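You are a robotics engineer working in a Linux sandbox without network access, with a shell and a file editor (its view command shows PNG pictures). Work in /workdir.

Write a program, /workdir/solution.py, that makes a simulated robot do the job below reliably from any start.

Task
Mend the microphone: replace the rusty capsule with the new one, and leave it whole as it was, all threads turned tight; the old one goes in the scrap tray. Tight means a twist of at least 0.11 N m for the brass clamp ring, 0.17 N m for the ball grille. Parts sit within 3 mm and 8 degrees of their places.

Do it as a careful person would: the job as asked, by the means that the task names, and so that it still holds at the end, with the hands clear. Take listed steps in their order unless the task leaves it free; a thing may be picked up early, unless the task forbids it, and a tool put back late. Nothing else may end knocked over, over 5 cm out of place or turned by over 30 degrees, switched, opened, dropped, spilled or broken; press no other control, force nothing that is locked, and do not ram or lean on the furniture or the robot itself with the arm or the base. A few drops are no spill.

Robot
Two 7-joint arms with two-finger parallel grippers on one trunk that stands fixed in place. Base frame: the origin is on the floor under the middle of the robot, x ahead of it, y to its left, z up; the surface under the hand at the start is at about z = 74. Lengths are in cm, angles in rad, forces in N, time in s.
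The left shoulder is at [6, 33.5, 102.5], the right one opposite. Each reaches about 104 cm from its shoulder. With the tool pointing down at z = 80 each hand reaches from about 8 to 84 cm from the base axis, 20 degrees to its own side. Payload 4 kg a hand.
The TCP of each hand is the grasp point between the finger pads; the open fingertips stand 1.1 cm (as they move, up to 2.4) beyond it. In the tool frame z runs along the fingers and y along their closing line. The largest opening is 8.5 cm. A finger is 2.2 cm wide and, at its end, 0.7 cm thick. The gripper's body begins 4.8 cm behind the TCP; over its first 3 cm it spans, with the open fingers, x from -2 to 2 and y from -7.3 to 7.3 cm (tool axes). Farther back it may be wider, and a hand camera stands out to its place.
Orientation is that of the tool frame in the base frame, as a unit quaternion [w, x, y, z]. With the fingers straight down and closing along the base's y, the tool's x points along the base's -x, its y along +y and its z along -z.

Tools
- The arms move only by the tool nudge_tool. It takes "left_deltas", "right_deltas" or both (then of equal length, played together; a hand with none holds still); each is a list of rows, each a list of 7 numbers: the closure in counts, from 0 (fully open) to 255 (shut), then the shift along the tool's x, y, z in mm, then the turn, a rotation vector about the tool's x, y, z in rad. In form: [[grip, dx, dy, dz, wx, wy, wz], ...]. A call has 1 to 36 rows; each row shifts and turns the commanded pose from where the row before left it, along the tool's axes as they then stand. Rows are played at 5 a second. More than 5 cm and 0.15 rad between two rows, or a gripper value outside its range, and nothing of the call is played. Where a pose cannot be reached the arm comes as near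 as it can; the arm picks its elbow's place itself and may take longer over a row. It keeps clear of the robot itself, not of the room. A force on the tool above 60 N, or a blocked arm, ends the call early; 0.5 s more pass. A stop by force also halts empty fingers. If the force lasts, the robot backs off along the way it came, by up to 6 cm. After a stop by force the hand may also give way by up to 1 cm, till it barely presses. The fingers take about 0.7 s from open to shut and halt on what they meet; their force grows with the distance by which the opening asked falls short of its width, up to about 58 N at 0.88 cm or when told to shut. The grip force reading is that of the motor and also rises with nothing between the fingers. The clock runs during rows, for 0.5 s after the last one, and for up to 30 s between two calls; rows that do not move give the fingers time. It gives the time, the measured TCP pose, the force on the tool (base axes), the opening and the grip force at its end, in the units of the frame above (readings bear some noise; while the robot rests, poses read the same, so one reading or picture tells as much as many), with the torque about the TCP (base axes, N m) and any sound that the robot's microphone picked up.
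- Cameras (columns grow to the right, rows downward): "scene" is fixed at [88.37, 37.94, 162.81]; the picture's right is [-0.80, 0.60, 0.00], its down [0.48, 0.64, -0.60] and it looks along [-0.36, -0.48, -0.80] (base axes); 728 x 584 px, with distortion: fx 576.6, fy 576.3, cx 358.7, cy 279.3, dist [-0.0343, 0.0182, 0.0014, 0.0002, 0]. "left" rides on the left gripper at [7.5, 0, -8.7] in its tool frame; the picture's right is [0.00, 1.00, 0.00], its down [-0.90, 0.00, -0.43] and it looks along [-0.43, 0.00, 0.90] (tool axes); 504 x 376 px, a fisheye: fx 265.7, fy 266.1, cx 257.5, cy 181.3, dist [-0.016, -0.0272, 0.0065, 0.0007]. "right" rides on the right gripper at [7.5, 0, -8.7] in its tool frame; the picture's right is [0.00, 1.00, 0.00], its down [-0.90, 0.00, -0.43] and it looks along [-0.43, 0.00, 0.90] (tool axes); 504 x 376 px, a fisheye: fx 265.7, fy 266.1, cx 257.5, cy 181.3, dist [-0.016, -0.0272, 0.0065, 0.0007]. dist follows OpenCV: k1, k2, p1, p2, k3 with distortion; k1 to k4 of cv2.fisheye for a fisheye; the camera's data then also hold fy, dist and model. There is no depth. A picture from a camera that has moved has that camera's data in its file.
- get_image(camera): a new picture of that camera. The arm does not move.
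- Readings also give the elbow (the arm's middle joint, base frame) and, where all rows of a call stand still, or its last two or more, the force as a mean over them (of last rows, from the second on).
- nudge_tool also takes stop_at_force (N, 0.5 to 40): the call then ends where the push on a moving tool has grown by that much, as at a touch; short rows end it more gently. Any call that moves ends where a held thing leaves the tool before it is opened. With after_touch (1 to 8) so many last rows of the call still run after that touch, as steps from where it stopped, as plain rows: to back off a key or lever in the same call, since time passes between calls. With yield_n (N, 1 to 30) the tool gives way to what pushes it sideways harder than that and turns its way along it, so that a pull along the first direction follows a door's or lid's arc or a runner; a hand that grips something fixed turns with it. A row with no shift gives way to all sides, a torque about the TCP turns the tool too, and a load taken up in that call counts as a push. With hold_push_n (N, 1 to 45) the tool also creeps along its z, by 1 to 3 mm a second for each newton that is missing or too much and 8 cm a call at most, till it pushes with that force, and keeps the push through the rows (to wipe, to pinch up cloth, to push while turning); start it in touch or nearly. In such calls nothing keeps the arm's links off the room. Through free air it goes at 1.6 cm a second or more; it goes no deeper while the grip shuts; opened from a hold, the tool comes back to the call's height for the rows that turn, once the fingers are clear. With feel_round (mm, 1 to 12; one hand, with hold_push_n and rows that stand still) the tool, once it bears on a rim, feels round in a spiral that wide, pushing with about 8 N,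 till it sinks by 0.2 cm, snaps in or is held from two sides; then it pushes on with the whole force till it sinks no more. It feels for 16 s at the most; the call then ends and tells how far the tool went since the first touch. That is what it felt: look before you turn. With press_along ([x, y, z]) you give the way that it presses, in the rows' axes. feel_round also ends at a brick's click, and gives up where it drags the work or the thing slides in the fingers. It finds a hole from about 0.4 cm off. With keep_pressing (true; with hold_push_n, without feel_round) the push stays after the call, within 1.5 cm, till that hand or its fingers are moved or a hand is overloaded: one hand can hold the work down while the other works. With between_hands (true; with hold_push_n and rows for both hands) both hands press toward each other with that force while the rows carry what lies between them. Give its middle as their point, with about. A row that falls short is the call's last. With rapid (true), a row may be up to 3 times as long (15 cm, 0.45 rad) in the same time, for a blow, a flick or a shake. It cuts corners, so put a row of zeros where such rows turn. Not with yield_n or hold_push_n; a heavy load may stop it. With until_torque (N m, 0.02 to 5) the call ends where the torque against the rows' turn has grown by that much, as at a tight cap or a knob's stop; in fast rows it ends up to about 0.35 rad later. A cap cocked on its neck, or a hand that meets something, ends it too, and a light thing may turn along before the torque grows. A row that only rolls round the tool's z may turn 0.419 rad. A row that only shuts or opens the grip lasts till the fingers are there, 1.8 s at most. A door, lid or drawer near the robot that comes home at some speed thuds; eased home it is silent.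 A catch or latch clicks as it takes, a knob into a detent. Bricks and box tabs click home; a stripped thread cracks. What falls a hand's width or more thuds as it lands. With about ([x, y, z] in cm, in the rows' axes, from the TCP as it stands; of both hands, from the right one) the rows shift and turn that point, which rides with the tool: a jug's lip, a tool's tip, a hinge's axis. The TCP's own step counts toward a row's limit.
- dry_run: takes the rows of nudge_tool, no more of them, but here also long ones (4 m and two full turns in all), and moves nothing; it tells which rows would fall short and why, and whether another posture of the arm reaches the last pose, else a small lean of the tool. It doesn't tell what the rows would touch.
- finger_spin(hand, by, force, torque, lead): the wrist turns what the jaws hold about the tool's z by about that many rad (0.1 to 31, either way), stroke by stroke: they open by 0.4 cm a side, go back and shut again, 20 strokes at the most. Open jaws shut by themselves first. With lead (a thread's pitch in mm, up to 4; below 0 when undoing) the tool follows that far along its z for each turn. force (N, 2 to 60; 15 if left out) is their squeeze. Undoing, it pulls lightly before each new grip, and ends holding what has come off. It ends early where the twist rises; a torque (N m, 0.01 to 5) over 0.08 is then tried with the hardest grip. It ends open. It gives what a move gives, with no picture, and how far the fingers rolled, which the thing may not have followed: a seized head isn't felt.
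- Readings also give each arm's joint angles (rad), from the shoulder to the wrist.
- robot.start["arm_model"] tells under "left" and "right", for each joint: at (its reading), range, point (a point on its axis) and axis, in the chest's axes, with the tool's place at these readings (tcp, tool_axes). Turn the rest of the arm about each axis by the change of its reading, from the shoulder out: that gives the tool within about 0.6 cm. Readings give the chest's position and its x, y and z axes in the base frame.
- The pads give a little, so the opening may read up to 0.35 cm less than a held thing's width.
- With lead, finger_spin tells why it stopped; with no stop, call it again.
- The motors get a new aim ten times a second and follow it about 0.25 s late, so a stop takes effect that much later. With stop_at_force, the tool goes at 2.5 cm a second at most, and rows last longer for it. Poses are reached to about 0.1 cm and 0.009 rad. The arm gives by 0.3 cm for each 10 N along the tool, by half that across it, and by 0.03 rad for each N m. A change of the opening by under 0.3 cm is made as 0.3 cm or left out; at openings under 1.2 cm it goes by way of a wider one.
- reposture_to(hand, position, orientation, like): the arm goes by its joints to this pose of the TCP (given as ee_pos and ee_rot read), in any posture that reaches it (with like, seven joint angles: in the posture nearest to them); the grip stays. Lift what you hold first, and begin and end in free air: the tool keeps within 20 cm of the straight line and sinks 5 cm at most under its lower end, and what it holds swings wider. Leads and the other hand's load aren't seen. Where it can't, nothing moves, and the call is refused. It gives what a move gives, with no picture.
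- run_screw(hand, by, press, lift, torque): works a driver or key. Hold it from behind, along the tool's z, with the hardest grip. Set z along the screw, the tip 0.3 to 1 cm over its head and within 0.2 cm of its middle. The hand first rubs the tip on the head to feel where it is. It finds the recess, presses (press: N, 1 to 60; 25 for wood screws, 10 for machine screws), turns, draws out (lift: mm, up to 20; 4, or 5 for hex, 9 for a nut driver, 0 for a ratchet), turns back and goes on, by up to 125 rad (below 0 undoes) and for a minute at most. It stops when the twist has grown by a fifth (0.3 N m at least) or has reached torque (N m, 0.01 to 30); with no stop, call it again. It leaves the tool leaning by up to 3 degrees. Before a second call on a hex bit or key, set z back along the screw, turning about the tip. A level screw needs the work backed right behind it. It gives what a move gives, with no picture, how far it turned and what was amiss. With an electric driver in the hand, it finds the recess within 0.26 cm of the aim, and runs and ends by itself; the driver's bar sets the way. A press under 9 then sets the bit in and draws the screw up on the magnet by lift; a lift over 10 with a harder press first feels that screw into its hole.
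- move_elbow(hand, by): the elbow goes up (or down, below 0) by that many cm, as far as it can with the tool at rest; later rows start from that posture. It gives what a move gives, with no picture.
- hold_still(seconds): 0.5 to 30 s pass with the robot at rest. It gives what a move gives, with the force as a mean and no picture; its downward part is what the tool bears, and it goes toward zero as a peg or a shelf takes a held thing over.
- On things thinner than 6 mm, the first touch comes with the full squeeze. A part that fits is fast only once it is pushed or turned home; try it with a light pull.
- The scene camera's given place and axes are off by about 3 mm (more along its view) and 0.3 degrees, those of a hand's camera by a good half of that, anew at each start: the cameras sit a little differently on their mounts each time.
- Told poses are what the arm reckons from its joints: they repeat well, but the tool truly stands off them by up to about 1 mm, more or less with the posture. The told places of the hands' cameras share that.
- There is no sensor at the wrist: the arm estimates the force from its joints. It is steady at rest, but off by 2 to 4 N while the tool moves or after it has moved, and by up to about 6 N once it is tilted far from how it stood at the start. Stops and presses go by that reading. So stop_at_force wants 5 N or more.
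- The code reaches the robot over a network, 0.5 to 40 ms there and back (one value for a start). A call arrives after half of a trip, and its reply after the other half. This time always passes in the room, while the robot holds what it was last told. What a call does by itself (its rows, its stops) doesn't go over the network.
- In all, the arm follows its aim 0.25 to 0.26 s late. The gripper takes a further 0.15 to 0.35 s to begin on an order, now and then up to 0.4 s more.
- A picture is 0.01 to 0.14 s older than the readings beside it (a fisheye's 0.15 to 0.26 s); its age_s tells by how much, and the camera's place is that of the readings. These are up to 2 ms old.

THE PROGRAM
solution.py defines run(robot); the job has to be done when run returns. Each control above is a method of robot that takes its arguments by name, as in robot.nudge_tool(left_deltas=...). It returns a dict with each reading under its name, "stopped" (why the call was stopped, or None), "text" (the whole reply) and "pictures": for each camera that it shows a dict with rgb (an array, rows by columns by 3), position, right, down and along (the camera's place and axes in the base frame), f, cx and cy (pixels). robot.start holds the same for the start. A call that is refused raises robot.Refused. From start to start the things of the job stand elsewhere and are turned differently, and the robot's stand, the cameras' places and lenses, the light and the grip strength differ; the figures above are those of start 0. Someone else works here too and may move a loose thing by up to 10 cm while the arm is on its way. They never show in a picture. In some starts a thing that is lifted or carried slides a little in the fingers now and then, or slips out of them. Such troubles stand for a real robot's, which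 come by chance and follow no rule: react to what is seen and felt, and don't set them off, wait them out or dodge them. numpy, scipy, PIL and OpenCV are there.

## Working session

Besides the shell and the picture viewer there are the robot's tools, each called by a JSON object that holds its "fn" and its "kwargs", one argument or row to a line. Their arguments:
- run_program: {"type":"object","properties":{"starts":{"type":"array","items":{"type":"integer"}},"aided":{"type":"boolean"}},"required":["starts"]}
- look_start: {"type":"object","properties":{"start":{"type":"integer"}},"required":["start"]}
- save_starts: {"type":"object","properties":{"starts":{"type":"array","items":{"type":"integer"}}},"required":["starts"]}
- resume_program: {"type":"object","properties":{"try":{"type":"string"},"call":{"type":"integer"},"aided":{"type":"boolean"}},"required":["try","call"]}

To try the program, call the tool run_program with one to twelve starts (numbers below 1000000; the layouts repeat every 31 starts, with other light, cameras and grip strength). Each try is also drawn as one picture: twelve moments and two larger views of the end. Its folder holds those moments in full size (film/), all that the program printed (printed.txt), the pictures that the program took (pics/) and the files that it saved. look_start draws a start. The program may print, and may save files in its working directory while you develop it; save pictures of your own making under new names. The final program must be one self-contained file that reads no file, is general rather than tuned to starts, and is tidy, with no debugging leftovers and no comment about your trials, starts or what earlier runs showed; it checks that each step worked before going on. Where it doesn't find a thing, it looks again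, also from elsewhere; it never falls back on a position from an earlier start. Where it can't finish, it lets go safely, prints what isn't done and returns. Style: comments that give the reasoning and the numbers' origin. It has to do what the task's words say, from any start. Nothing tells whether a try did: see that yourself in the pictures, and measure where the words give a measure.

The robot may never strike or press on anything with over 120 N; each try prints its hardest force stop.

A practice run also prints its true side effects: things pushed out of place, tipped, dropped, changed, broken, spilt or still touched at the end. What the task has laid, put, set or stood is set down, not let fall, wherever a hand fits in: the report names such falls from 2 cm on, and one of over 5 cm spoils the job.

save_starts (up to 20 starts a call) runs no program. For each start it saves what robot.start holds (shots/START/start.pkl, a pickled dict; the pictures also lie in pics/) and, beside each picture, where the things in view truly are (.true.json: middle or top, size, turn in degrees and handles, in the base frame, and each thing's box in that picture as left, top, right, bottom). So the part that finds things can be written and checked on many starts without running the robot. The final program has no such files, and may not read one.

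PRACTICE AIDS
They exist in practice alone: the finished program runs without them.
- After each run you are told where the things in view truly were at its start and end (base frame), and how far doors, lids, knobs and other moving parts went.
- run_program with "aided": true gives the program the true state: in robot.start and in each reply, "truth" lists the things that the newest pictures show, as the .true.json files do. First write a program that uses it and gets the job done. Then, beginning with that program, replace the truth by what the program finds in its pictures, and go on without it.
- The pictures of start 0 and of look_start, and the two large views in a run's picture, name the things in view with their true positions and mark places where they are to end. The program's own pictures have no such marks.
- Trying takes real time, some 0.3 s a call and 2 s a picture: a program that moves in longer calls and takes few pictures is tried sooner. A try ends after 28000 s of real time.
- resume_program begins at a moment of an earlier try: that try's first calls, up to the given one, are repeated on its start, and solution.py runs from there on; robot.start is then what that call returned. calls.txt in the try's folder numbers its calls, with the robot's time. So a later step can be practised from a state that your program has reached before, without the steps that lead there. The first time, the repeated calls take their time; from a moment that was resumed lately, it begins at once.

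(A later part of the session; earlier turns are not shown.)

```bash
cd /workdir; cat > dev/lg.sh <<'EOF'
#!/bin/bash
# lg.sh run from to : compact log
awk -v a=$2 -v b=$3 '/^#/{n=substr($1,2)+0} n>=a&&n<=b' runs/$1/log.txt | sed -E 's/ Ltz=[-0-9.]+//; s/stopped in row/row/; s/: the force on the tool changed.*//; s/ \(right hand\)//' | cut -c1-${4:-210}
EOF
chmod +x dev/lg.sh; dev/lg.sh 022_start0 78 170
```

```text
#78 t=170.3 (8) scrap R p=[57.02,21.57,91.82] j7=-0.70 f=[-0.7,-0.3,0.6] tz=0.09 w=3.6 ff=0.1 Lz=115.0 Lfz=0.2
#79 PIC right scrap/look O[57.7,21.8,76.2]y90t0 T[57.4,21.7,75.2]y82t0
#80 t=173.4 (7) scrap R p=[58.76,-3.86,97.9] j7=-0.35 f=[-1.5,-0.5,0.8] tz=0.01 w=3.6 ff=0.1 Lz=115.0 Lfz=0.5
#81 t=178.1 (9) calibrate/travel R p=[58.78,-3.94,91.57] j7=2.51 f=[-0.2,2.4,-1.0] tz=0.08 w=8.52 ff=0.1 Lz=115.0 Lfz=1.5
#82 PIC right calibrate/sight/look R[58.9,-28.3,74.7]y127t0
     find black [58.77 -3.96 74.  ] q=0.79
     fit sight [58.83 -3.89 86.2 ] -> [58.91 -3.91 86.2 ] q=0.66
#83 t=182.0 (9) calibrate R p=[58.86,-4.0,91.47] j7=-0.29 f=[0.3,0.9,2.0] tz=0.01 w=8.52 ff=0.0 Lz=115.0 Lfz=1.6
#84 PIC right calibrate/sight/look 
     find black [58.95 -3.75 74.  ] q=0.75
     fit sight [58.83 -3.89 86.2 ] -> [58.92 -3.81 86.2 ] q=0.71
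#85 t=186.5 (10) hold_handle L p=[59.26,1.17,83.34] j7=2.63 f=[1.5,0.2,1.2] tz=-0.12 w=8.52 ff=0.0
#86 PIC right hold_handle/sight/look 
     find black [58.99 -3.82 74.  ] q=0.78
     fit sight [58.91 -3.86 86.2 ] -> [58.94 -3.88 86.2 ] q=0.72
#87 t=190.2 (10) hold_handle L p=[59.17,-3.69,83.38] j7=2.65 f=[1.4,-0.7,3.5] tz=-0.15 w=3.76 ff=0.0
#88 t=191.3 (4) hold_handle L p=[59.16,-3.68,83.42] j7=2.65 f=[-0.1,-0.7,4.3] tz=-0.01 w=3.19 ff=57.4
#89 PIC right hold_handle/sight/look H[59.1,-4.0,82.0]y90t1
     find black [58.99 -3.78 74.  ] q=0.64
     fit sight [58.91 -3.86 86.2 ] -> [59.11 -3.89 86.2 ] q=0.69
#90 t=192.3 (4) hold_handle L p=[59.16,-3.68,83.42] j7=2.65 f=[0.4,-1.0,3.7] tz=-0.01 w=3.19 ff=57.8
#91 PIC right hold_handle/sight/look 
     find black [58.99 -3.79 74.  ] q=0.63
     fit sight [59.11 -3.89 86.2 ] -> [59.11 -3.9  86.2 ] q=0.70
#92 t=193.2 (3) hold_handle L p=[59.12,-3.67,83.42] j7=2.66 f=[2.9,-1.4,3.2] tz=-0.12 w=3.19 ff=57.7
#93 PIC right hold_handle/sight/look 
     find black [58.99 -3.79 74.  ] q=0.60
     fit sight [59.11 -3.9  86.2 ] -> [59.05 -3.89 86.2 ] q=0.71
#94 t=196.0 (11) fetch:capsule/travel R p=[55.67,-19.26,87.98] j7=-0.00 f=[-0.3,2.4,0.6] tz=0.04 w=8.52 ff=0.2 Lz=83.4 Lfz=3.2
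#95 PIC right fetch:capsule/look 
     find wood [ 55.75 -18.99  74.  ] q=0.79
#96 t=197.3 (5) fetch:capsule R p=[55.72,-19.02,82.23] j7=0.02 f=[-2.7,0.7,1.0] tz=0.06 w=8.52 ff=0.1 Lz=83.4 Lfz=3.2
#97 PIC right fetch:capsule/look 
     fit fetch [ 55.75 -18.99  74.9 ] -> [ 55.95 -18.97  74.9 ] q=0.43
#98 t=199.5 (7) fetch:capsule R p=[55.92,-19.01,78.78] j7=0.04 f=[0.8,0.4,1.5] tz=0.14 w=4.0 ff=0.0 Lz=83.4 Lfz=3.2
#99 t=200.6 (5) fetch:capsule R p=[55.92,-19.01,78.8] j7=0.04 f=[0.6,0.4,1.8] tz=0.15 w=1.96 ff=18.6 Lz=83.4 Lfz=3.2
#100 t=203.4 (15) fetch:capsule R p=[55.9,-18.92,78.77] j7=-1.25 f=[1.4,1.1,-0.9] tz=0.1 w=3.12 ff=0.0 Lz=83.4 Lfz=3.1
#101 t=204.7 (7) fetch:capsule R p=[55.92,-18.95,78.77] j7=-1.25 f=[1.0,1.1,-0.2] tz=0.15 w=1.92 ff=57.4 Lz=83.4 Lfz=3.1
#102 PIC right fetch:capsule/look N[56.0,-19.1,76.7]y52t0 H[59.0,-4.0,82.0]y90t1 B[56.0,-19.1,74.9]y53t0
#103 t=205.7 (5) fetch:capsule R p=[55.97,-18.99,81.77] j7=-1.28 f=[0.3,-0.8,-0.9] tz=0.1 w=1.92 ff=57.6 Lz=83.4 Lfz=3.1
#104 t=209.8 (20) insert_capsule/lower_on:capsule/travel R p=[59.1,-3.88,96.43] j7=-0.29 f=[-1.6,0.8,0.6] tz=0.04 w=1.92 ff=57.5 Lz=83.41 Lfz=3.2
#105 PIC right insert_capsule/lower_on:capsule/look N[59.2,-3.9,94.4]y142t0
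#106 t=210.9 (6) insert_capsule/lower_on:capsule R p=[59.01,-3.83,92.64] j7=-0.28 f=[0.3,0.2,1.0] tz=-0.11 w=1.92 ff=57.5 Lz=83.41 Lfz=3.2
#107 PIC left insert_capsule/lower_on:capsule N[59.1,-3.9,90.6]y142t0
#108 t=213.0 (11) insert_capsule/lower_on:capsule R p=[59.04,-3.95,91.52] j7=-0.27 f=[0.8,1.2,-0.3] tz=0.07 w=1.92 ff=57.6 Lz=83.4 Lfz=2.8 STOP row 7
#109 PIC left insert_capsule/lower_on:capsule N[59.1,-4.0,89.4]y142t0
#110 t=213.9 (5) insert_capsule R p=[59.02,-3.92,91.51] j7=-0.27 f=[1.0,0.5,1.8] tz=0.06 w=1.92 ff=57.8 Lz=83.4 Lfz=2.7
#111 t=214.8 (4) insert_capsule R p=[59.06,-3.92,91.51] j7=-0.27 f=[-0.9,0.2,6.2] tz=0.08 w=1.92 ff=57.7 Lz=83.41 Lfz=2.7
#112 t=215.7 (4) insert_capsule R p=[59.06,-3.9,91.5] j7=-0.27 f=[-1.5,-0.8,8.4] tz=0.04 w=1.92 ff=57.6 Lz=83.41 Lfz=2.7
#113 t=216.7 (5) insert_capsule R p=[59.09,-3.92,91.49] j7=-0.27 f=[-2.8,0.4,11.9] tz=0.05 w=1.92 ff=57.9 Lz=83.41 Lfz=3.0
#114 t=217.6 (5) insert_capsule R p=[59.04,-3.9,91.38] j7=-0.27 f=[-3.9,-1.6,16.9] tz=0.06 w=1.92 ff=57.8 Lz=83.42 Lfz=2.3 {heard: snap}
#115 t=218.9 (7) insert_capsule R p=[59.0,-3.85,91.49] j7=-0.28 f=[0.1,1.5,-1.2] tz=0.06 w=3.96 ff=0.0 Lz=83.41 Lfz=1.6
#116 t=221.7 (14) fetch:ring/travel R p=[59.05,-28.29,88.13] j7=0.21 f=[0.5,0.7,1.7] tz=0.01 w=8.52 ff=0.0 Lz=83.42 Lfz=1.7
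#117 PIC right fetch:ring/look N[59.1,-4.0,89.3]y142t1
     find brass [ 59.04 -28.13  74.  ] q=1.00
#118 t=223.0 (6) fetch:ring R p=[59.1,-28.14,80.16] j7=0.25 f=[0.3,0.8,0.4] tz=0.1 w=8.52 ff=0.1 Lz=83.42 Lfz=1.7
#119 PIC right fetch:ring/look 
     fit fetch [ 59.04 -28.13  74.  ] -> [ 58.97 -28.17  74.  ] q=0.98
#120 t=225.4 (11) fetch:ring R p=[58.99,-28.14,76.63] j7=0.27 f=[1.5,0.2,2.3] tz=0.07 w=5.24 ff=0.0 Lz=83.42 Lfz=1.5
#121 t=226.5 (6) fetch:ring R p=[58.99,-28.14,76.63] j7=0.27 f=[1.7,0.4,2.0] tz=0.07 w=3.12 ff=18.3 Lz=83.42 Lfz=1.5
#122 t=229.3 (14) fetch:ring R p=[59.0,-28.14,76.62] j7=-1.04 f=[0.7,-0.5,-0.5] tz=0.14 w=4.37 ff=0.0 Lz=83.42 Lfz=1.3
#123 t=230.4 (6) fetch:ring R p=[59.0,-28.13,76.63] j7=-1.03 f=[1.1,-0.9,-1.4] tz=0.17 w=3.12 ff=33.5 Lz=83.42 Lfz=1.4
#124 PIC right fetch:ring/look R[59.0,-28.2,74.7]y126t0
#125 t=232.1 (10) fetch:ring R p=[58.94,-28.19,79.63] j7=-1.06 f=[0.8,-0.5,-0.5] tz=0.1 w=3.12 ff=33.5 Lz=83.42 Lfz=1.4
#126 t=240.0 (50) screw_on:ring/lower_on:ring/travel R p=[59.02,-5.97,95.12] j7=2.21 f=[1.6,0.1,1.4] tz=-0.07 w=3.12 ff=33.8 Lz=83.42 Lfz=1.2
#127 t=241.8 (11) screw_on:ring/lower_on:ring/travel R p=[59.04,-3.78,95.25] j7=2.56 f=[0.0,0.5,-1.0] tz=0.08 w=3.12 ff=33.9 Lz=83.42 Lfz=1.5
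#128 PIC right screw_on:ring/lower_on:ring/look R[59.1,-3.8,93.3]y35t0
#129 t=242.6 (4) screw_on:ring/lower_on:ring R p=[59.03,-3.88,94.07] j7=2.56 f=[-0.6,0.7,0.5] tz=0.07 w=3.12 ff=33.7 Lz=83.42 Lfz=1.3
#130 PIC left screw_on:ring/lower_on:ring R[59.1,-3.9,92.1]y35t0
#131 t=246.4 (20) screw_on:ring/lower_on:ring R p=[59.06,-3.86,90.43] j7=2.56 f=[1.2,0.2,1.3] tz=0.1 w=3.08 ff=32.1 Lz=83.42 Lfz=0.5 STOP row 16
#132 PIC left screw_on:ring/lower_on:ring N[59.1,-3.9,89.3]y142t1 R[59.1,-3.9,88.5]y33t1 H[59.1,-4.0,82.0]y90t1
#133 t=248.4 (15) screw_on:ring R p=[59.06,-3.89,90.42] j7=1.83 f=[0.2,-0.1,2.2] tz=0.16 w=3.08 ff=31.9 Lz=83.42 Lfz=1.4 STOP row 6: the torque grew by the amount asked; the commanded pose is now the measured o
#134 t=249.5 (6) screw_on:ring R p=[59.06,-3.88,90.41] j7=1.74 f=[0.0,0.5,1.2] tz=0.04 w=3.08 ff=31.8 Lz=83.42 Lfz=1.4
#135 t=250.8 (6) screw_on:ring R p=[59.06,-3.88,90.41] j7=1.74 f=[-0.4,0.5,1.2] tz=0.02 w=4.39 ff=0.1 Lz=83.42 Lfz=1.4
#136 t=252.5 (7) screw_on:ring R p=[59.08,-3.94,90.4] j7=2.74 f=[0.7,0.1,0.3] tz=0.09 w=4.39 ff=0.0 Lz=83.42 Lfz=1.4
#137 t=253.8 (7) screw_on:ring R p=[59.08,-3.92,90.44] j7=2.73 f=[0.1,0.9,0.2] tz=0.11 w=3.04 ff=29.0 Lz=83.42 Lfz=1.5
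#138 t=259.7 (38) screw_on:ring R p=[59.08,-3.94,90.34] j7=-2.29 f=[0.3,1.0,0.1] tz=0.01 w=3.04 ff=28.8 Lz=83.42 Lfz=0.8
#139 t=260.8 (4) screw_on:ring R p=[59.09,-3.94,90.33] j7=-2.29 f=[0.5,1.0,0.2] tz=-0.02 w=4.39 ff=0.1 Lz=83.42 Lfz=0.8
#140 t=266.1 (20) screw_on:ring R p=[59.11,-3.91,90.61] j7=2.35 f=[-1.7,-0.4,0.4] tz=0.14 w=4.39 ff=0.1 Lz=83.42 Lfz=0.8
#141 t=267.2 (5) screw_on:ring R p=[59.09,-3.89,90.62] j7=2.34 f=[-1.9,-0.5,0.2] tz=0.15 w=3.12 ff=31.1 Lz=83.42 Lfz=1.0
#142 t=272.7 (43) screw_on:ring R p=[59.06,-3.9,90.46] j7=-2.34 f=[-1.2,0.9,2.2] tz=0.11 w=3.08 ff=28.9 Lz=83.42 Lfz=2.4
#143 t=273.9 (7) screw_on:ring R p=[59.07,-3.94,90.34] j7=-2.34 f=[-0.9,1.6,1.9] tz=0.02 w=4.39 ff=0.1 Lz=83.42 Lfz=2.2
#144 t=279.2 (26) screw_on:ring R p=[59.09,-3.94,90.62] j7=2.34 f=[0.3,1.9,-0.5] tz=0.13 w=4.39 ff=0.0 Lz=83.42 Lfz=1.8
#145 t=280.5 (8) screw_on:ring R p=[59.06,-3.89,90.63] j7=2.34 f=[-0.8,1.3,1.1] tz=0.12 w=3.08 ff=30.1 Lz=83.42 Lfz=1.9
#146 t=282.6 (15) screw_on:ring R p=[59.06,-3.93,90.53] j7=1.45 f=[-0.6,2.0,1.3] tz=0.0 w=3.17 ff=32.2 Lz=83.42 Lfz=0.8 STOP row 7: the torque grew by the amount asked; the commanded pose is now the measured on
#147 t=283.7 (8) screw_on:ring R p=[59.05,-3.95,90.53] j7=1.36 f=[-0.6,1.0,2.1] tz=0.21 w=3.12 ff=31.3 Lz=83.42 Lfz=0.6
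#148 t=284.9 (6) screw_on:ring R p=[59.05,-3.96,90.53] j7=1.36 f=[-1.1,1.5,1.8] tz=0.18 w=4.32 ff=0.0 Lz=83.42 Lfz=0.9
#149 t=286.8 (10) screw_on:ring R p=[59.11,-3.81,90.27] j7=2.70 f=[-0.2,0.3,0.8] tz=0.07 w=4.32 ff=0.1 Lz=83.42 Lfz=0.8
#150 t=287.9 (6) screw_on:ring R p=[59.12,-3.85,90.28] j7=2.69 f=[-0.8,0.8,-0.8] tz=0.1 w=3.08 ff=27.9 Lz=83.42 Lfz=1.3
#151 t=288.9 (8) screw_on:ring R p=[59.12,-3.83,90.25] j7=2.58 f=[-0.8,1.6,0.2] tz=0.0 w=3.08 ff=28.8 Lz=83.42 Lfz=0.7 STOP row 3: the torque grew by the amount asked; the commanded pose is now the measured one
#152 t=290.1 (9) screw_on:ring R p=[59.12,-3.84,90.24] j7=2.50 f=[0.7,1.4,1.5] tz=0.46 w=3.12 ff=30.2 Lz=83.4 Lfz=0.5
#153 t=291.2 (6) screw_on:ring R p=[59.12,-3.84,90.24] j7=2.48 f=[-1.3,1.1,1.3] tz=0.02 w=4.44 ff=0.0 Lz=83.4 Lfz=1.1
#154 t=297.1 (26) fetch:filter/travel R p=[63.84,-22.77,87.97] j7=0.08 f=[-0.5,1.2,2.5] tz=-0.07 w=8.52 ff=0.1 Lz=83.4 Lfz=0.9
#155 PIC right fetch:filter/look N[59.1,-3.9,89.3]y141t1 R[59.1,-3.9,88.3]y33t1 H[59.0,-3.9,82.0]y89t1
     find black [ 64.   -22.56  74.  ] q=1.00
#156 t=298.4 (6) fetch:filter R p=[64.09,-22.58,80.37] j7=0.11 f=[-1.2,1.9,0.8] tz=0.11 w=8.52 ff=0.0 Lz=83.4 Lfz=1.0
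#157 PIC right fetch:filter/look G[65.2,-16.1,76.9]y111t0
     fit fetch [ 64.   -22.56  74.  ] -> [ 63.96 -22.61  74.  ] q=1.00
#158 t=300.7 (11) fetch:filter R p=[63.97,-22.59,76.96] j7=0.12 f=[-0.7,1.9,4.8] tz=0.06 w=5.24 ff=0.4 Lz=83.4 Lfz=0.4
#159 t=302.1 (7) fetch:filter R p=[63.99,-22.56,76.83] j7=0.12 f=[-0.2,0.8,2.8] tz=0.1 w=2.83 ff=2.5 Lz=83.4 Lfz=0.5
end scene F[63.8,-22.6,75.4]y91t0 G[65.2,-16.0,76.9]y112t0
end right 
end left 
```

```bash
cd /workdir && dev/lg.sh 022_start0 0 77 170; grep -h -o "STOP.*" runs/022*/log.txt | sed -E 's/row [0-9]+/row/' | sort | uniq -c
```

```text
start N[55.9,-19.2,76.7]y54t0 G[59.0,-4.0,89.7]y90t0 L[33.9,-12.4,87.3]y89t0 H[59.0,-4.0,82.0]y90t0 T[57.3,21.6,75.2]y82t0
     find black [58.9  -4.05 74.  ] q=0.88
     find wood [ 55.77 -19.39  74.  ] q=0.88
     find red [57.29 21.8  74.  ] q=0.61
     find black [58.56 -4.24 74.  ] q=0.67
     find wood [ 55.34 -19.46  74.  ] q=0.79
     find red none
     find black [58.85 -4.09 74.  ] q=0.74
     find wood [ 55.77 -19.24  74.  ] q=0.92
     find red [57.07 21.56 74.  ] q=0.91
#1 t=5.2 (14) survey L p=[44.97,42.02,115.09] j7=1.77 f=[-0.6,-0.4,0.6] tz=0.12 w=8.52 ff=0.1
#2 t=7.9 (10) survey/travel R p=[58.79,-4.06,100.05] j7=2.55 f=[-1.1,0.5,0.6] tz=0.05 w=8.52 ff=0.2 Lz=115.04 Lfz=1.0
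#3 t=9.0 (4) calibrate/travel R p=[58.88,-4.11,94.48] j7=2.55 f=[-0.8,0.2,0.6] tz=-0.01 w=8.52 ff=0.1 Lz=115.05 Lfz=1.2
#4 PIC right calibrate/sight/look S[59.0,-4.0,76.8]y90t0 B[55.9,-19.2,74.9]y54t0
     find black [58.88 -3.93 74.  ] q=0.73
     fit sight [58.85 -4.09 86.8 ] -> [58.94 -3.88 86.8 ] q=0.46
#5 t=12.7 (11) calibrate R p=[58.85,-3.83,94.49] j7=-0.30 f=[0.6,2.2,-1.2] tz=-0.03 w=8.52 ff=0.1 Lz=115.05 Lfz=0.8
#6 PIC right calibrate/sight/look 
     find black [58.86 -3.67 74.  ] q=0.72
     fit sight [58.85 -4.09 86.8 ] -> [58.85 -3.74 86.8 ] q=0.48
#7 t=17.0 (13) hold_handle L p=[58.84,1.09,83.33] j7=2.65 f=[0.0,-0.7,2.5] tz=0.03 w=8.52 ff=0.1
#8 PIC right hold_handle/sight/look 
     find black [58.98 -3.74 74.  ] q=0.68
     fit sight [58.9  -3.81 86.8 ] -> [58.94 -3.83 86.8 ] q=0.45
#9 t=19.8 (8) hold_handle L p=[58.86,-3.92,83.28] j7=2.67 f=[1.0,-0.4,1.9] tz=-0.04 w=3.84 ff=0.1
#10 t=21.1 (7) hold_handle L p=[58.89,-3.91,83.3] j7=2.67 f=[1.1,-0.3,2.0] tz=-0.09 w=3.17 ff=57.2
#11 PIC right hold_handle/sight/look G[58.8,-4.0,89.7]y90t1 H[58.9,-4.0,82.0]y90t1
     find black [59.   -3.72 74.  ] q=0.55
     fit sight [58.9  -3.81 86.8 ] -> [58.77 -3.95 86.8 ] q=0.47
#12 t=22.0 (6) hold_handle L p=[58.9,-3.88,83.29] j7=2.67 f=[0.0,-1.5,1.7] tz=-0.12 w=3.17 ff=57.4
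#13 PIC right hold_handle/sight/look 
     find black [59.   -3.72 74.  ] q=0.55
     fit sight [58.77 -3.95 86.8 ] -> [58.73 -3.92 86.8 ] q=0.46
#14 t=22.9 (5) hold_handle L p=[58.94,-3.83,83.28] j7=2.66 f=[-3.0,-1.8,1.7] tz=-0.02 w=3.17 ff=57.5
#15 PIC right hold_handle/sight/look G[58.9,-4.0,89.7]y90t1 H[59.0,-4.0,82.0]y90t1
     find black [59.   -3.72 74.  ] q=0.55
     fit sight [58.73 -3.92 86.8 ] -> [58.83 -3.89 86.8 ] q=0.46
#16 t=23.8 (5) hold_handle L p=[58.95,-3.82,83.28] j7=2.66 f=[-3.2,-1.8,1.8] tz=-0.03 w=3.17 ff=57.3
#17 t=24.5 (4) unscrew:grille/press_handle L p=[58.97,-3.81,83.28] j7=2.65 f=[-3.8,-0.7,7.7] tz=-0.04 w=3.17 ff=57.4
#18 t=27.9 (21) unscrew:grille/straddle:grille/travel R p=[58.78,-3.83,95.44] j7=-2.65 f=[-0.9,0.9,0.2] tz=0.04 w=7.25 ff=0.0 Lz=83.27 Lfz=7.7
#19 t=29.2 (10) unscrew:grille/straddle:grille R p=[58.83,-3.86,90.1] j7=-2.61 f=[1.2,1.3,0.5] tz=0.1 w=7.25 ff=0.0 Lz=83.27 Lfz=7.6
#20 t=31.0 (12) unscrew:grille R p=[58.87,-3.94,90.16] j7=-2.61 f=[1.4,0.7,1.1] tz=0.05 w=5.21 ff=33.8 Lz=83.27 Lfz=7.7
#21 t=36.7 (45) unscrew:grille R p=[58.86,-3.94,90.25] j7=2.30 f=[1.0,2.5,-2.7] tz=-0.05 w=5.16 ff=32.4 Lz=83.27 Lfz=7.6
#22 t=43.0 (39) unscrew:grille R p=[58.79,-3.9,90.05] j7=-2.33 f=[0.6,0.8,1.4] tz=0.08 w=6.4 ff=0.1 Lz=83.27 Lfz=7.9
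#23 t=44.1 (8) unscrew:grille R p=[58.86,-3.97,90.12] j7=-2.32 f=[2.3,-0.8,2.6] tz=0.09 w=5.24 ff=33.7 Lz=83.27 Lfz=8.0
#24 t=49.8 (42) unscrew:grille R p=[58.85,-3.94,90.23] j7=2.33 f=[0.4,0.9,-4.9] tz=0.0 w=5.24 ff=33.4 Lz=83.27 Lfz=8.2
#25 t=56.0 (35) unscrew:grille R p=[58.77,-3.89,90.09] j7=-2.33 f=[0.2,0.8,0.2] tz=0.09 w=6.4 ff=0.1 Lz=83.26 Lfz=8.1
#26 t=57.3 (9) unscrew:grille R p=[58.86,-3.96,90.12] j7=-2.33 f=[1.6,-1.8,0.3] tz=0.08 w=5.24 ff=36.7 Lz=83.27 Lfz=7.9
#27 t=63.0 (41) unscrew:grille R p=[58.88,-3.9,90.62] j7=2.32 f=[1.4,1.4,-2.1] tz=-0.06 w=5.24 ff=36.5 Lz=83.26 Lfz=6.3
#28 t=64.7 (10) unscrew:grille/lift_off:grille R p=[58.8,-3.92,95.76] j7=2.33 f=[-0.3,-0.1,-1.5] tz=-0.06 w=5.24 ff=36.6 Lz=83.26 Lfz=6.2
#29 t=69.4 (27) park:grille/travel R p=[54.93,-19.93,95.71] j7=-0.03 f=[-0.8,2.4,0.5] tz=0.14 w=5.24 ff=35.9 Lz=83.26 Lfz=6.3
#30 PIC right park:grille/look F[59.0,-4.0,90.4]y90t0 R[59.0,-4.0,88.3]y90t0 G[54.9,-20.0,95.4]y110t0 H[59.0,-4.0,82.0]y90t0
#31 t=71.4 (15) park:grille R p=[65.19,-16.49,78.45] j7=-0.01 f=[-1.0,1.8,0.5] tz=0.11 w=5.24 ff=36.3 Lz=83.26 Lfz=6.8
#32 PIC right park:grille/look G[65.2,-16.5,78.2]y110t0
#33 t=73.4 (15) park:grille R p=[65.11,-16.49,77.13] j7=-0.01 f=[-1.2,2.0,1.0] tz=0.01 w=5.24 ff=36.3 Lz=83.26 Lfz=1.2 STOP row 7
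#34 t=74.7 (8) park:grille R p=[65.11,-16.49,77.13] j7=-0.02 f=[-1.0,2.8,0.6] tz=0.03 w=6.79 ff=0.1 Lz=83.26 Lfz=0.9
#35 t=77.2 (16) take_off:filter/straddle:filter/travel R p=[58.89,-3.85,95.46] j7=-0.33 f=[0.5,0.0,1.9] tz=0.07 w=5.21 ff=0.1 Lz=83.26 Lfz=0.8
#36 t=78.3 (7) take_off:filter/straddle:filter R p=[58.91,-3.81,91.74] j7=-0.31 f=[0.3,0.2,0.0] tz=0.02 w=5.21 ff=0.0 Lz=83.26 Lfz=0.8
#37 t=79.6 (9) take_off:filter R p=[58.91,-3.84,91.75] j7=-0.31 f=[0.0,-0.9,-0.3] tz=-0.03 w=3.17 ff=29.4 Lz=83.27 Lfz=1.4
#38 t=81.7 (16) take_off:filter/lift_off:filter R p=[58.83,-3.96,95.15] j7=-0.32 f=[0.7,2.3,1.9] tz=0.13 w=3.17 ff=29.2 Lz=83.24 Lfz=1.4
#39 t=84.0 (18) park:filter/travel R p=[54.82,-19.79,95.35] j7=-0.04 f=[2.3,0.7,-0.4] tz=0.0 w=3.17 ff=28.8 Lz=83.23 Lfz=1.1
#40 PIC right park:filter/look F[54.9,-19.8,94.0]y90t0 G[65.1,-16.5,76.9]y110t0 O[59.0,-3.9,89.3]y90t0
#41 t=85.8 (13) park:filter R p=[63.74,-22.74,77.93] j7=0.09 f=[0.6,-0.4,1.0] tz=0.19 w=3.17 ff=29.0 Lz=83.23 Lfz=0.8
#42 PIC right park:filter/look F[63.8,-22.8,76.5]y90t0
#43 t=87.7 (14) park:filter R p=[63.9,-22.68,76.8] j7=0.10 f=[1.0,0.1,1.4] tz=0.17 w=3.17 ff=29.2 Lz=83.23 Lfz=1.6 STOP row 7
#44 t=89.0 (11) park:filter R p=[63.77,-22.7,76.83] j7=0.10 f=[0.1,-0.5,1.0] tz=0.03 w=4.84 ff=0.3 Lz=83.23 Lfz=2.1
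#45 t=89.8 (5) unscrew:ring/press_handle L p=[59.04,-3.84,83.23] j7=2.66 f=[-0.4,-0.8,8.3] tz=-0.05 w=3.17 ff=58.0
#46 t=96.6 (35) unscrew:ring/straddle:ring/travel R p=[58.7,-3.91,95.37] j7=-3.02 f=[-0.2,0.6,0.6] tz=0.08 w=5.24 ff=0.0 Lz=83.23 Lfz=7.6
#47 t=97.9 (8) unscrew:ring/straddle:ring R p=[58.77,-3.87,90.07] j7=-2.99 f=[0.1,0.5,-0.4] tz=0.24 w=5.24 ff=0.1 Lz=83.23 Lfz=8.2
#48 t=99.7 (11) unscrew:ring R p=[58.74,-3.96,90.11] j7=-2.99 f=[2.8,-0.4,-0.3] tz=0.12 w=3.17 ff=33.8 Lz=83.23 Lfz=7.5
#49 t=105.8 (48) unscrew:ring R p=[58.71,-3.94,90.23] j7=2.27 f=[3.1,1.0,-2.9] tz=-0.07 w=3.17 ff=33.8 Lz=83.23 Lfz=8.5
#50 t=111.9 (35) unscrew:ring R p=[58.77,-3.88,90.16] j7=-2.32 f=[0.2,1.6,0.5] tz=-0.02 w=4.37 ff=0.1 Lz=83.23 Lfz=8.4
#51 t=113.1 (7) unscrew:ring R p=[58.84,-3.99,90.2] j7=-2.31 f=[2.1,0.8,0.3] tz=0.01 w=3.17 ff=34.0 Lz=83.23 Lfz=7.7
#52 t=118.8 (40) unscrew:ring R p=[58.82,-3.98,90.3] j7=2.31 f=[2.4,0.0,-4.5] tz=0.12 w=3.17 ff=33.8 Lz=83.25 Lfz=8.3
#53 t=124.7 (28) unscrew:ring R p=[58.77,-3.88,90.16] j7=-2.31 f=[0.9,-0.4,0.8] tz=0.06 w=4.37 ff=0.1 Lz=83.25 Lfz=7.7
#54 t=125.8 (6) unscrew:ring R p=[58.89,-4.03,90.2] j7=-2.31 f=[3.3,-2.7,-1.4] tz=-0.03 w=3.12 ff=33.5 Lz=83.25 Lfz=7.7
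#55 t=131.5 (35) unscrew:ring R p=[58.8,-3.95,90.69] j7=2.31 f=[0.7,-0.2,-0.3] tz=0.05 w=3.12 ff=33.6 Lz=83.25 Lfz=7.3
#56 t=133.0 (8) unscrew:ring/lift_off:ring R p=[58.78,-3.91,95.06] j7=2.32 f=[-0.5,0.1,-0.1] tz=0.03 w=3.12 ff=33.4 Lz=83.25 Lfz=7.5
#57 t=138.0 (25) park:ring/travel R p=[54.88,-19.88,95.04] j7=-0.05 f=[0.6,1.6,0.8] tz=-0.01 w=3.12 ff=33.0 Lz=83.25 Lfz=8.4
#58 PIC right park:ring/look F[63.8,-22.8,75.4]y90t0 R[54.8,-19.9,93.3]y128t0 G[65.2,-16.1,76.9]y110t0 O[59.0,-4.0,89.3]y90t0
#59 t=139.8 (7) park:ring R p=[58.96,-28.27,77.71] j7=0.21 f=[-0.3,1.1,1.1] tz=0.23 w=3.12 ff=33.4 Lz=83.25 Lfz=7.5
#60 PIC right park:ring/look R[58.9,-28.3,76.0]y127t0
#61 t=141.9 (12) park:ring R p=[58.95,-28.24,76.41] j7=0.21 f=[1.5,-0.7,-0.5] tz=0.13 w=3.12 ff=32.7 Lz=83.25 Lfz=2.5 STOP row 8
#62 t=143.0 (6) park:ring R p=[58.96,-28.24,76.41] j7=0.22 f=[1.8,-0.7,-0.5] tz=0.14 w=4.84 ff=0.1 Lz=83.25 Lfz=2.7
#63 t=146.1 (10) pull_capsule/straddle:capsule/travel R p=[58.69,-3.76,95.35] j7=-0.34 f=[0.1,-0.5,0.4] tz=0.16 w=3.92 ff=0.2 Lz=83.25 Lfz=2.2
#64 t=147.2 (5) pull_capsule/straddle:capsule R p=[58.76,-3.85,91.27] j7=-0.31 f=[0.0,-1.0,1.9] tz=0.07 w=3.92 ff=0.1 Lz=83.25 Lfz=2.4
#65 t=148.5 (5) pull_capsule R p=[58.77,-3.9,91.29] j7=-0.31 f=[0.9,-2.9,1.0] tz=0.06 w=1.96 ff=57.6 Lz=83.25 Lfz=2.3
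#66 t=149.4 (5) pull_capsule R p=[58.75,-3.92,91.31] j7=-0.31 f=[2.1,-2.3,-3.8] tz=0.05 w=1.96 ff=57.4 L p=[59.04,-3.86,83.25] j7=2.66 f=[0.1,0.1,7.0] tz=-0.19 w=3.17 ff=
#67 t=150.3 (4) pull_capsule R p=[58.75,-3.94,91.31] j7=-0.31 f=[1.3,-1.1,-9.3] tz=0.08 w=1.96 ff=58.3 L p=[59.04,-3.87,83.25] j7=2.66 f=[0.0,0.0,9.7] tz=-0.23 w=3.17 ff=
#68 t=151.3 (5) pull_capsule R p=[58.74,-3.73,92.17] j7=-0.31 f=[0.7,-0.4,0.2] tz=0.12 w=1.96 ff=57.5 L p=[59.04,-3.94,83.19] j7=2.66 f=[-1.0,2.3,12.1] tz=-0.03 w=3.17 ff
#69 t=152.1 (4) pull_capsule/press_handle L p=[59.02,-3.94,83.2] j7=2.66 f=[1.5,0.3,-0.1] tz=-0.07 w=3.17 ff=57.6
#70 t=153.6 (6) pull_capsule/lift_off:capsule R p=[58.72,-3.87,96.39] j7=-0.33 f=[-0.5,1.2,-1.3] tz=0.04 w=1.96 ff=57.9 Lz=83.25 Lfz=0.0
#71 t=155.1 (6) release_handle L p=[59.04,-3.96,83.24] j7=2.66 f=[1.9,-0.6,1.8] tz=-0.25 w=8.52 ff=0.1
#72 t=160.4 (19) release_handle L p=[45.15,41.97,114.94] j7=1.76 f=[0.6,-0.7,0.5] tz=0.06 w=8.52 ff=0.1
#73 t=163.7 (13) scrap R p=[57.0,21.62,92.1] j7=-0.68 f=[1.9,0.4,0.3] tz=0.1 w=1.96 ff=57.6 Lz=114.98 Lfz=1.0
#74 PIC right scrap/look O[57.6,21.9,90.2]y90t14
     find red [57.42 21.78 74.  ] q=0.53
#75 t=165.3 (5) scrap R p=[56.93,21.37,79.54] j7=-0.67 f=[0.7,1.6,-1.1] tz=0.02 w=1.96 ff=58.2 Lz=115.01 Lfz=0.2
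#76 PIC right scrap/look O[57.5,21.6,77.6]y90t11
#77 t=167.3 (6) scrap R p=[56.94,21.32,78.16] j7=-0.66 f=[0.8,1.0,0.0] tz=0.13 w=1.96 ff=57.4 Lz=115.0 Lfz=0.2 STOP row 7
     17 STOP stopped in row (right hand): the force on the tool changed by as much as was asked; the commanded pose now lies on the row's line, as far along as the tool got
      3 STOP stopped in row (right hand): the torque grew by the amount asked; the commanded pose is now the measured one
```

```bash
cd /workdir && dev/lg.sh 022_start21 76 170 170; for s in 2 9; do dev/lg.sh 022_start$s 68 170 170 | tail -8; done
```

```text
#76 PIC right scrap/look O[61.7,28.0,75.5]y126t95
#77 t=185.8 (8) scrap R p=[64.02,6.18,97.93] j7=-0.59 f=[0.8,0.1,0.7] tz=0.17 w=3.6 ff=0.0 Lz=115.1 Lfz=0.1
#78 t=189.9 (10) calibrate/travel R p=[64.1,6.16,91.65] j7=2.50 f=[-0.1,0.2,-0.3] tz=0.07 w=8.52 ff=0.0 Lz=115.1 Lfz=-0.2
#79 PIC right calibrate/sight/look R[61.6,-19.8,74.7]y148t0
     find black [63.95  6.08 74.  ] q=0.71
     fit sight [64.17  6.08 86.2 ] -> [64.38  6.15 86.2 ] q=0.46
#80 t=194.6 (12) calibrate R p=[64.32,6.2,91.57] j7=-0.56 f=[0.0,-0.5,0.7] tz=0.07 w=8.52 ff=0.1 Lz=115.1 Lfz=1.6
#81 PIC right calibrate/sight/look 
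     find black [64.56  5.95 74.  ] q=0.82
     fit sight [64.17  6.08 86.2 ] -> [64.25  5.91 86.2 ] q=0.69
#82 t=198.7 (12) hold_handle L p=[64.11,11.0,83.23] j7=2.44 f=[-1.3,1.9,-1.2] tz=0.21 w=8.52 ff=0.0
#83 PIC right hold_handle/sight/look 
     find black [64.61  6.06 74.  ] q=0.82
     fit sight [64.31  6.03 86.2 ] -> [64.24  6.03 86.2 ] q=0.70
#84 t=201.3 (8) hold_handle L p=[64.04,5.99,83.3] j7=2.46 f=[-1.5,2.3,-2.4] tz=0.12 w=3.76 ff=0.0
#85 t=202.6 (5) hold_handle L p=[64.04,6.0,83.32] j7=2.46 f=[-1.4,2.5,-2.2] tz=0.12 w=3.16 ff=39.9
#86 PIC right hold_handle/sight/look 
     find black [64.62  6.02 74.  ] q=0.58
     fit sight [64.31  6.03 86.2 ] -> [64.25  6.03 86.2 ] q=0.61
#87 t=205.3 (11) fetch:capsule/travel R p=[62.24,-10.9,88.04] j7=-0.29 f=[1.8,-0.5,-0.2] tz=0.11 w=8.52 ff=0.1 Lz=83.32 Lfz=-2.5
#88 PIC right fetch:capsule/look 
     find wood [ 62.82 -10.68  74.  ] q=0.87
#89 t=206.7 (6) fetch:capsule R p=[62.79,-10.66,82.38] j7=-0.29 f=[1.2,-1.3,0.4] tz=0.18 w=8.52 ff=0.2 Lz=83.32 Lfz=-2.8
#90 PIC right fetch:capsule/look 
     fit fetch [ 62.82 -10.68  74.9 ] -> [ 62.57 -10.61  74.9 ] q=0.45
#91 t=209.2 (10) fetch:capsule R p=[62.56,-10.61,78.87] j7=-0.28 f=[1.8,-0.5,0.4] tz=0.19 w=3.96 ff=0.1 Lz=83.32 Lfz=-2.7
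#92 t=210.8 (7) fetch:capsule R p=[62.56,-10.61,78.87] j7=-0.28 f=[1.7,-0.4,0.5] tz=0.19 w=1.92 ff=19.2 Lz=83.32 Lfz=-2.7
#93 t=213.5 (11) fetch:capsule R p=[62.56,-10.63,78.82] j7=-1.63 f=[1.4,0.3,-0.6] tz=0.28 w=3.2 ff=0.0 Lz=83.32 Lfz=-2.6
#94 t=214.7 (7) fetch:capsule R p=[62.56,-10.63,78.82] j7=-1.63 f=[1.4,0.5,-0.4] tz=0.27 w=1.88 ff=39.9 Lz=83.32 Lfz=-2.6
#95 PIC right fetch:capsule/look N[62.5,-10.6,76.7]y74t0 B[62.4,-10.6,74.9]y70t0
#96 t=215.7 (5) fetch:capsule R p=[62.57,-10.6,81.79] j7=-1.65 f=[0.5,-0.1,-0.4] tz=0.12 w=1.88 ff=39.4 Lz=83.32 Lfz=-2.6
#97 t=219.8 (23) insert_capsule/lower_on:capsule/travel R p=[64.21,6.02,96.51] j7=-0.54 f=[1.5,-1.2,0.7] tz=-0.03 w=1.88 ff=40.0 Lz=83.32 Lfz=-3.3
#98 PIC right insert_capsule/lower_on:capsule/look N[64.3,6.1,94.4]y163t3
#99 t=220.9 (7) insert_capsule/lower_on:capsule R p=[64.27,6.02,92.75] j7=-0.55 f=[2.8,-0.3,0.6] tz=0.14 w=1.88 ff=39.5 Lz=83.32 Lfz=-3.3
#100 PIC left insert_capsule/lower_on:capsule N[64.3,6.0,90.7]y163t1
#101 t=222.4 (9) insert_capsule/lower_on:capsule R p=[64.16,5.95,92.14] j7=-0.55 f=[0.8,-0.1,0.2] tz=0.11 w=1.88 ff=40.2 Lz=83.31 Lfz=-3.5 STOP row 5
#102 PIC left insert_capsule/lower_on:capsule N[64.1,6.0,90.0]y164t0
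end scene 
end right 
end left 
#68 PIC right scrap/look O[69.3,22.3,90.3]y94t30 H[64.0,1.0,82.0]y90t0
     find red none
end scene R[67.7,-24.2,74.7]y123t0 O[69.4,22.3,90.2]y94t29
end right 
end left 
#71 t=161.5 (7) release_handle L p=[69.17,-13.85,83.32] j7=2.36 f=[-0.5,1.5,-3.0] tz=0.22 w=8.51 ff=0.0
#72 t=166.6 (17) release_handle L p=[44.99,42.09,115.01] j7=1.87 f=[-0.7,-0.8,0.2] tz=0.19 w=8.51 ff=0.1
#73 t=168.9 (6) scrap R p=[71.16,2.62,92.0] j7=-0.48 f=[-1.1,-1.0,-1.7] tz=-0.11 w=1.95 ff=45.1 Lz=114.99 Lfz=0.5
#74 PIC right scrap/look R[72.5,-46.6,74.7]y151t0 O[71.5,2.8,90.0]y92t13
     find red none
end scene O[71.5,2.8,89.9]y92t13
end right 
end left 
```

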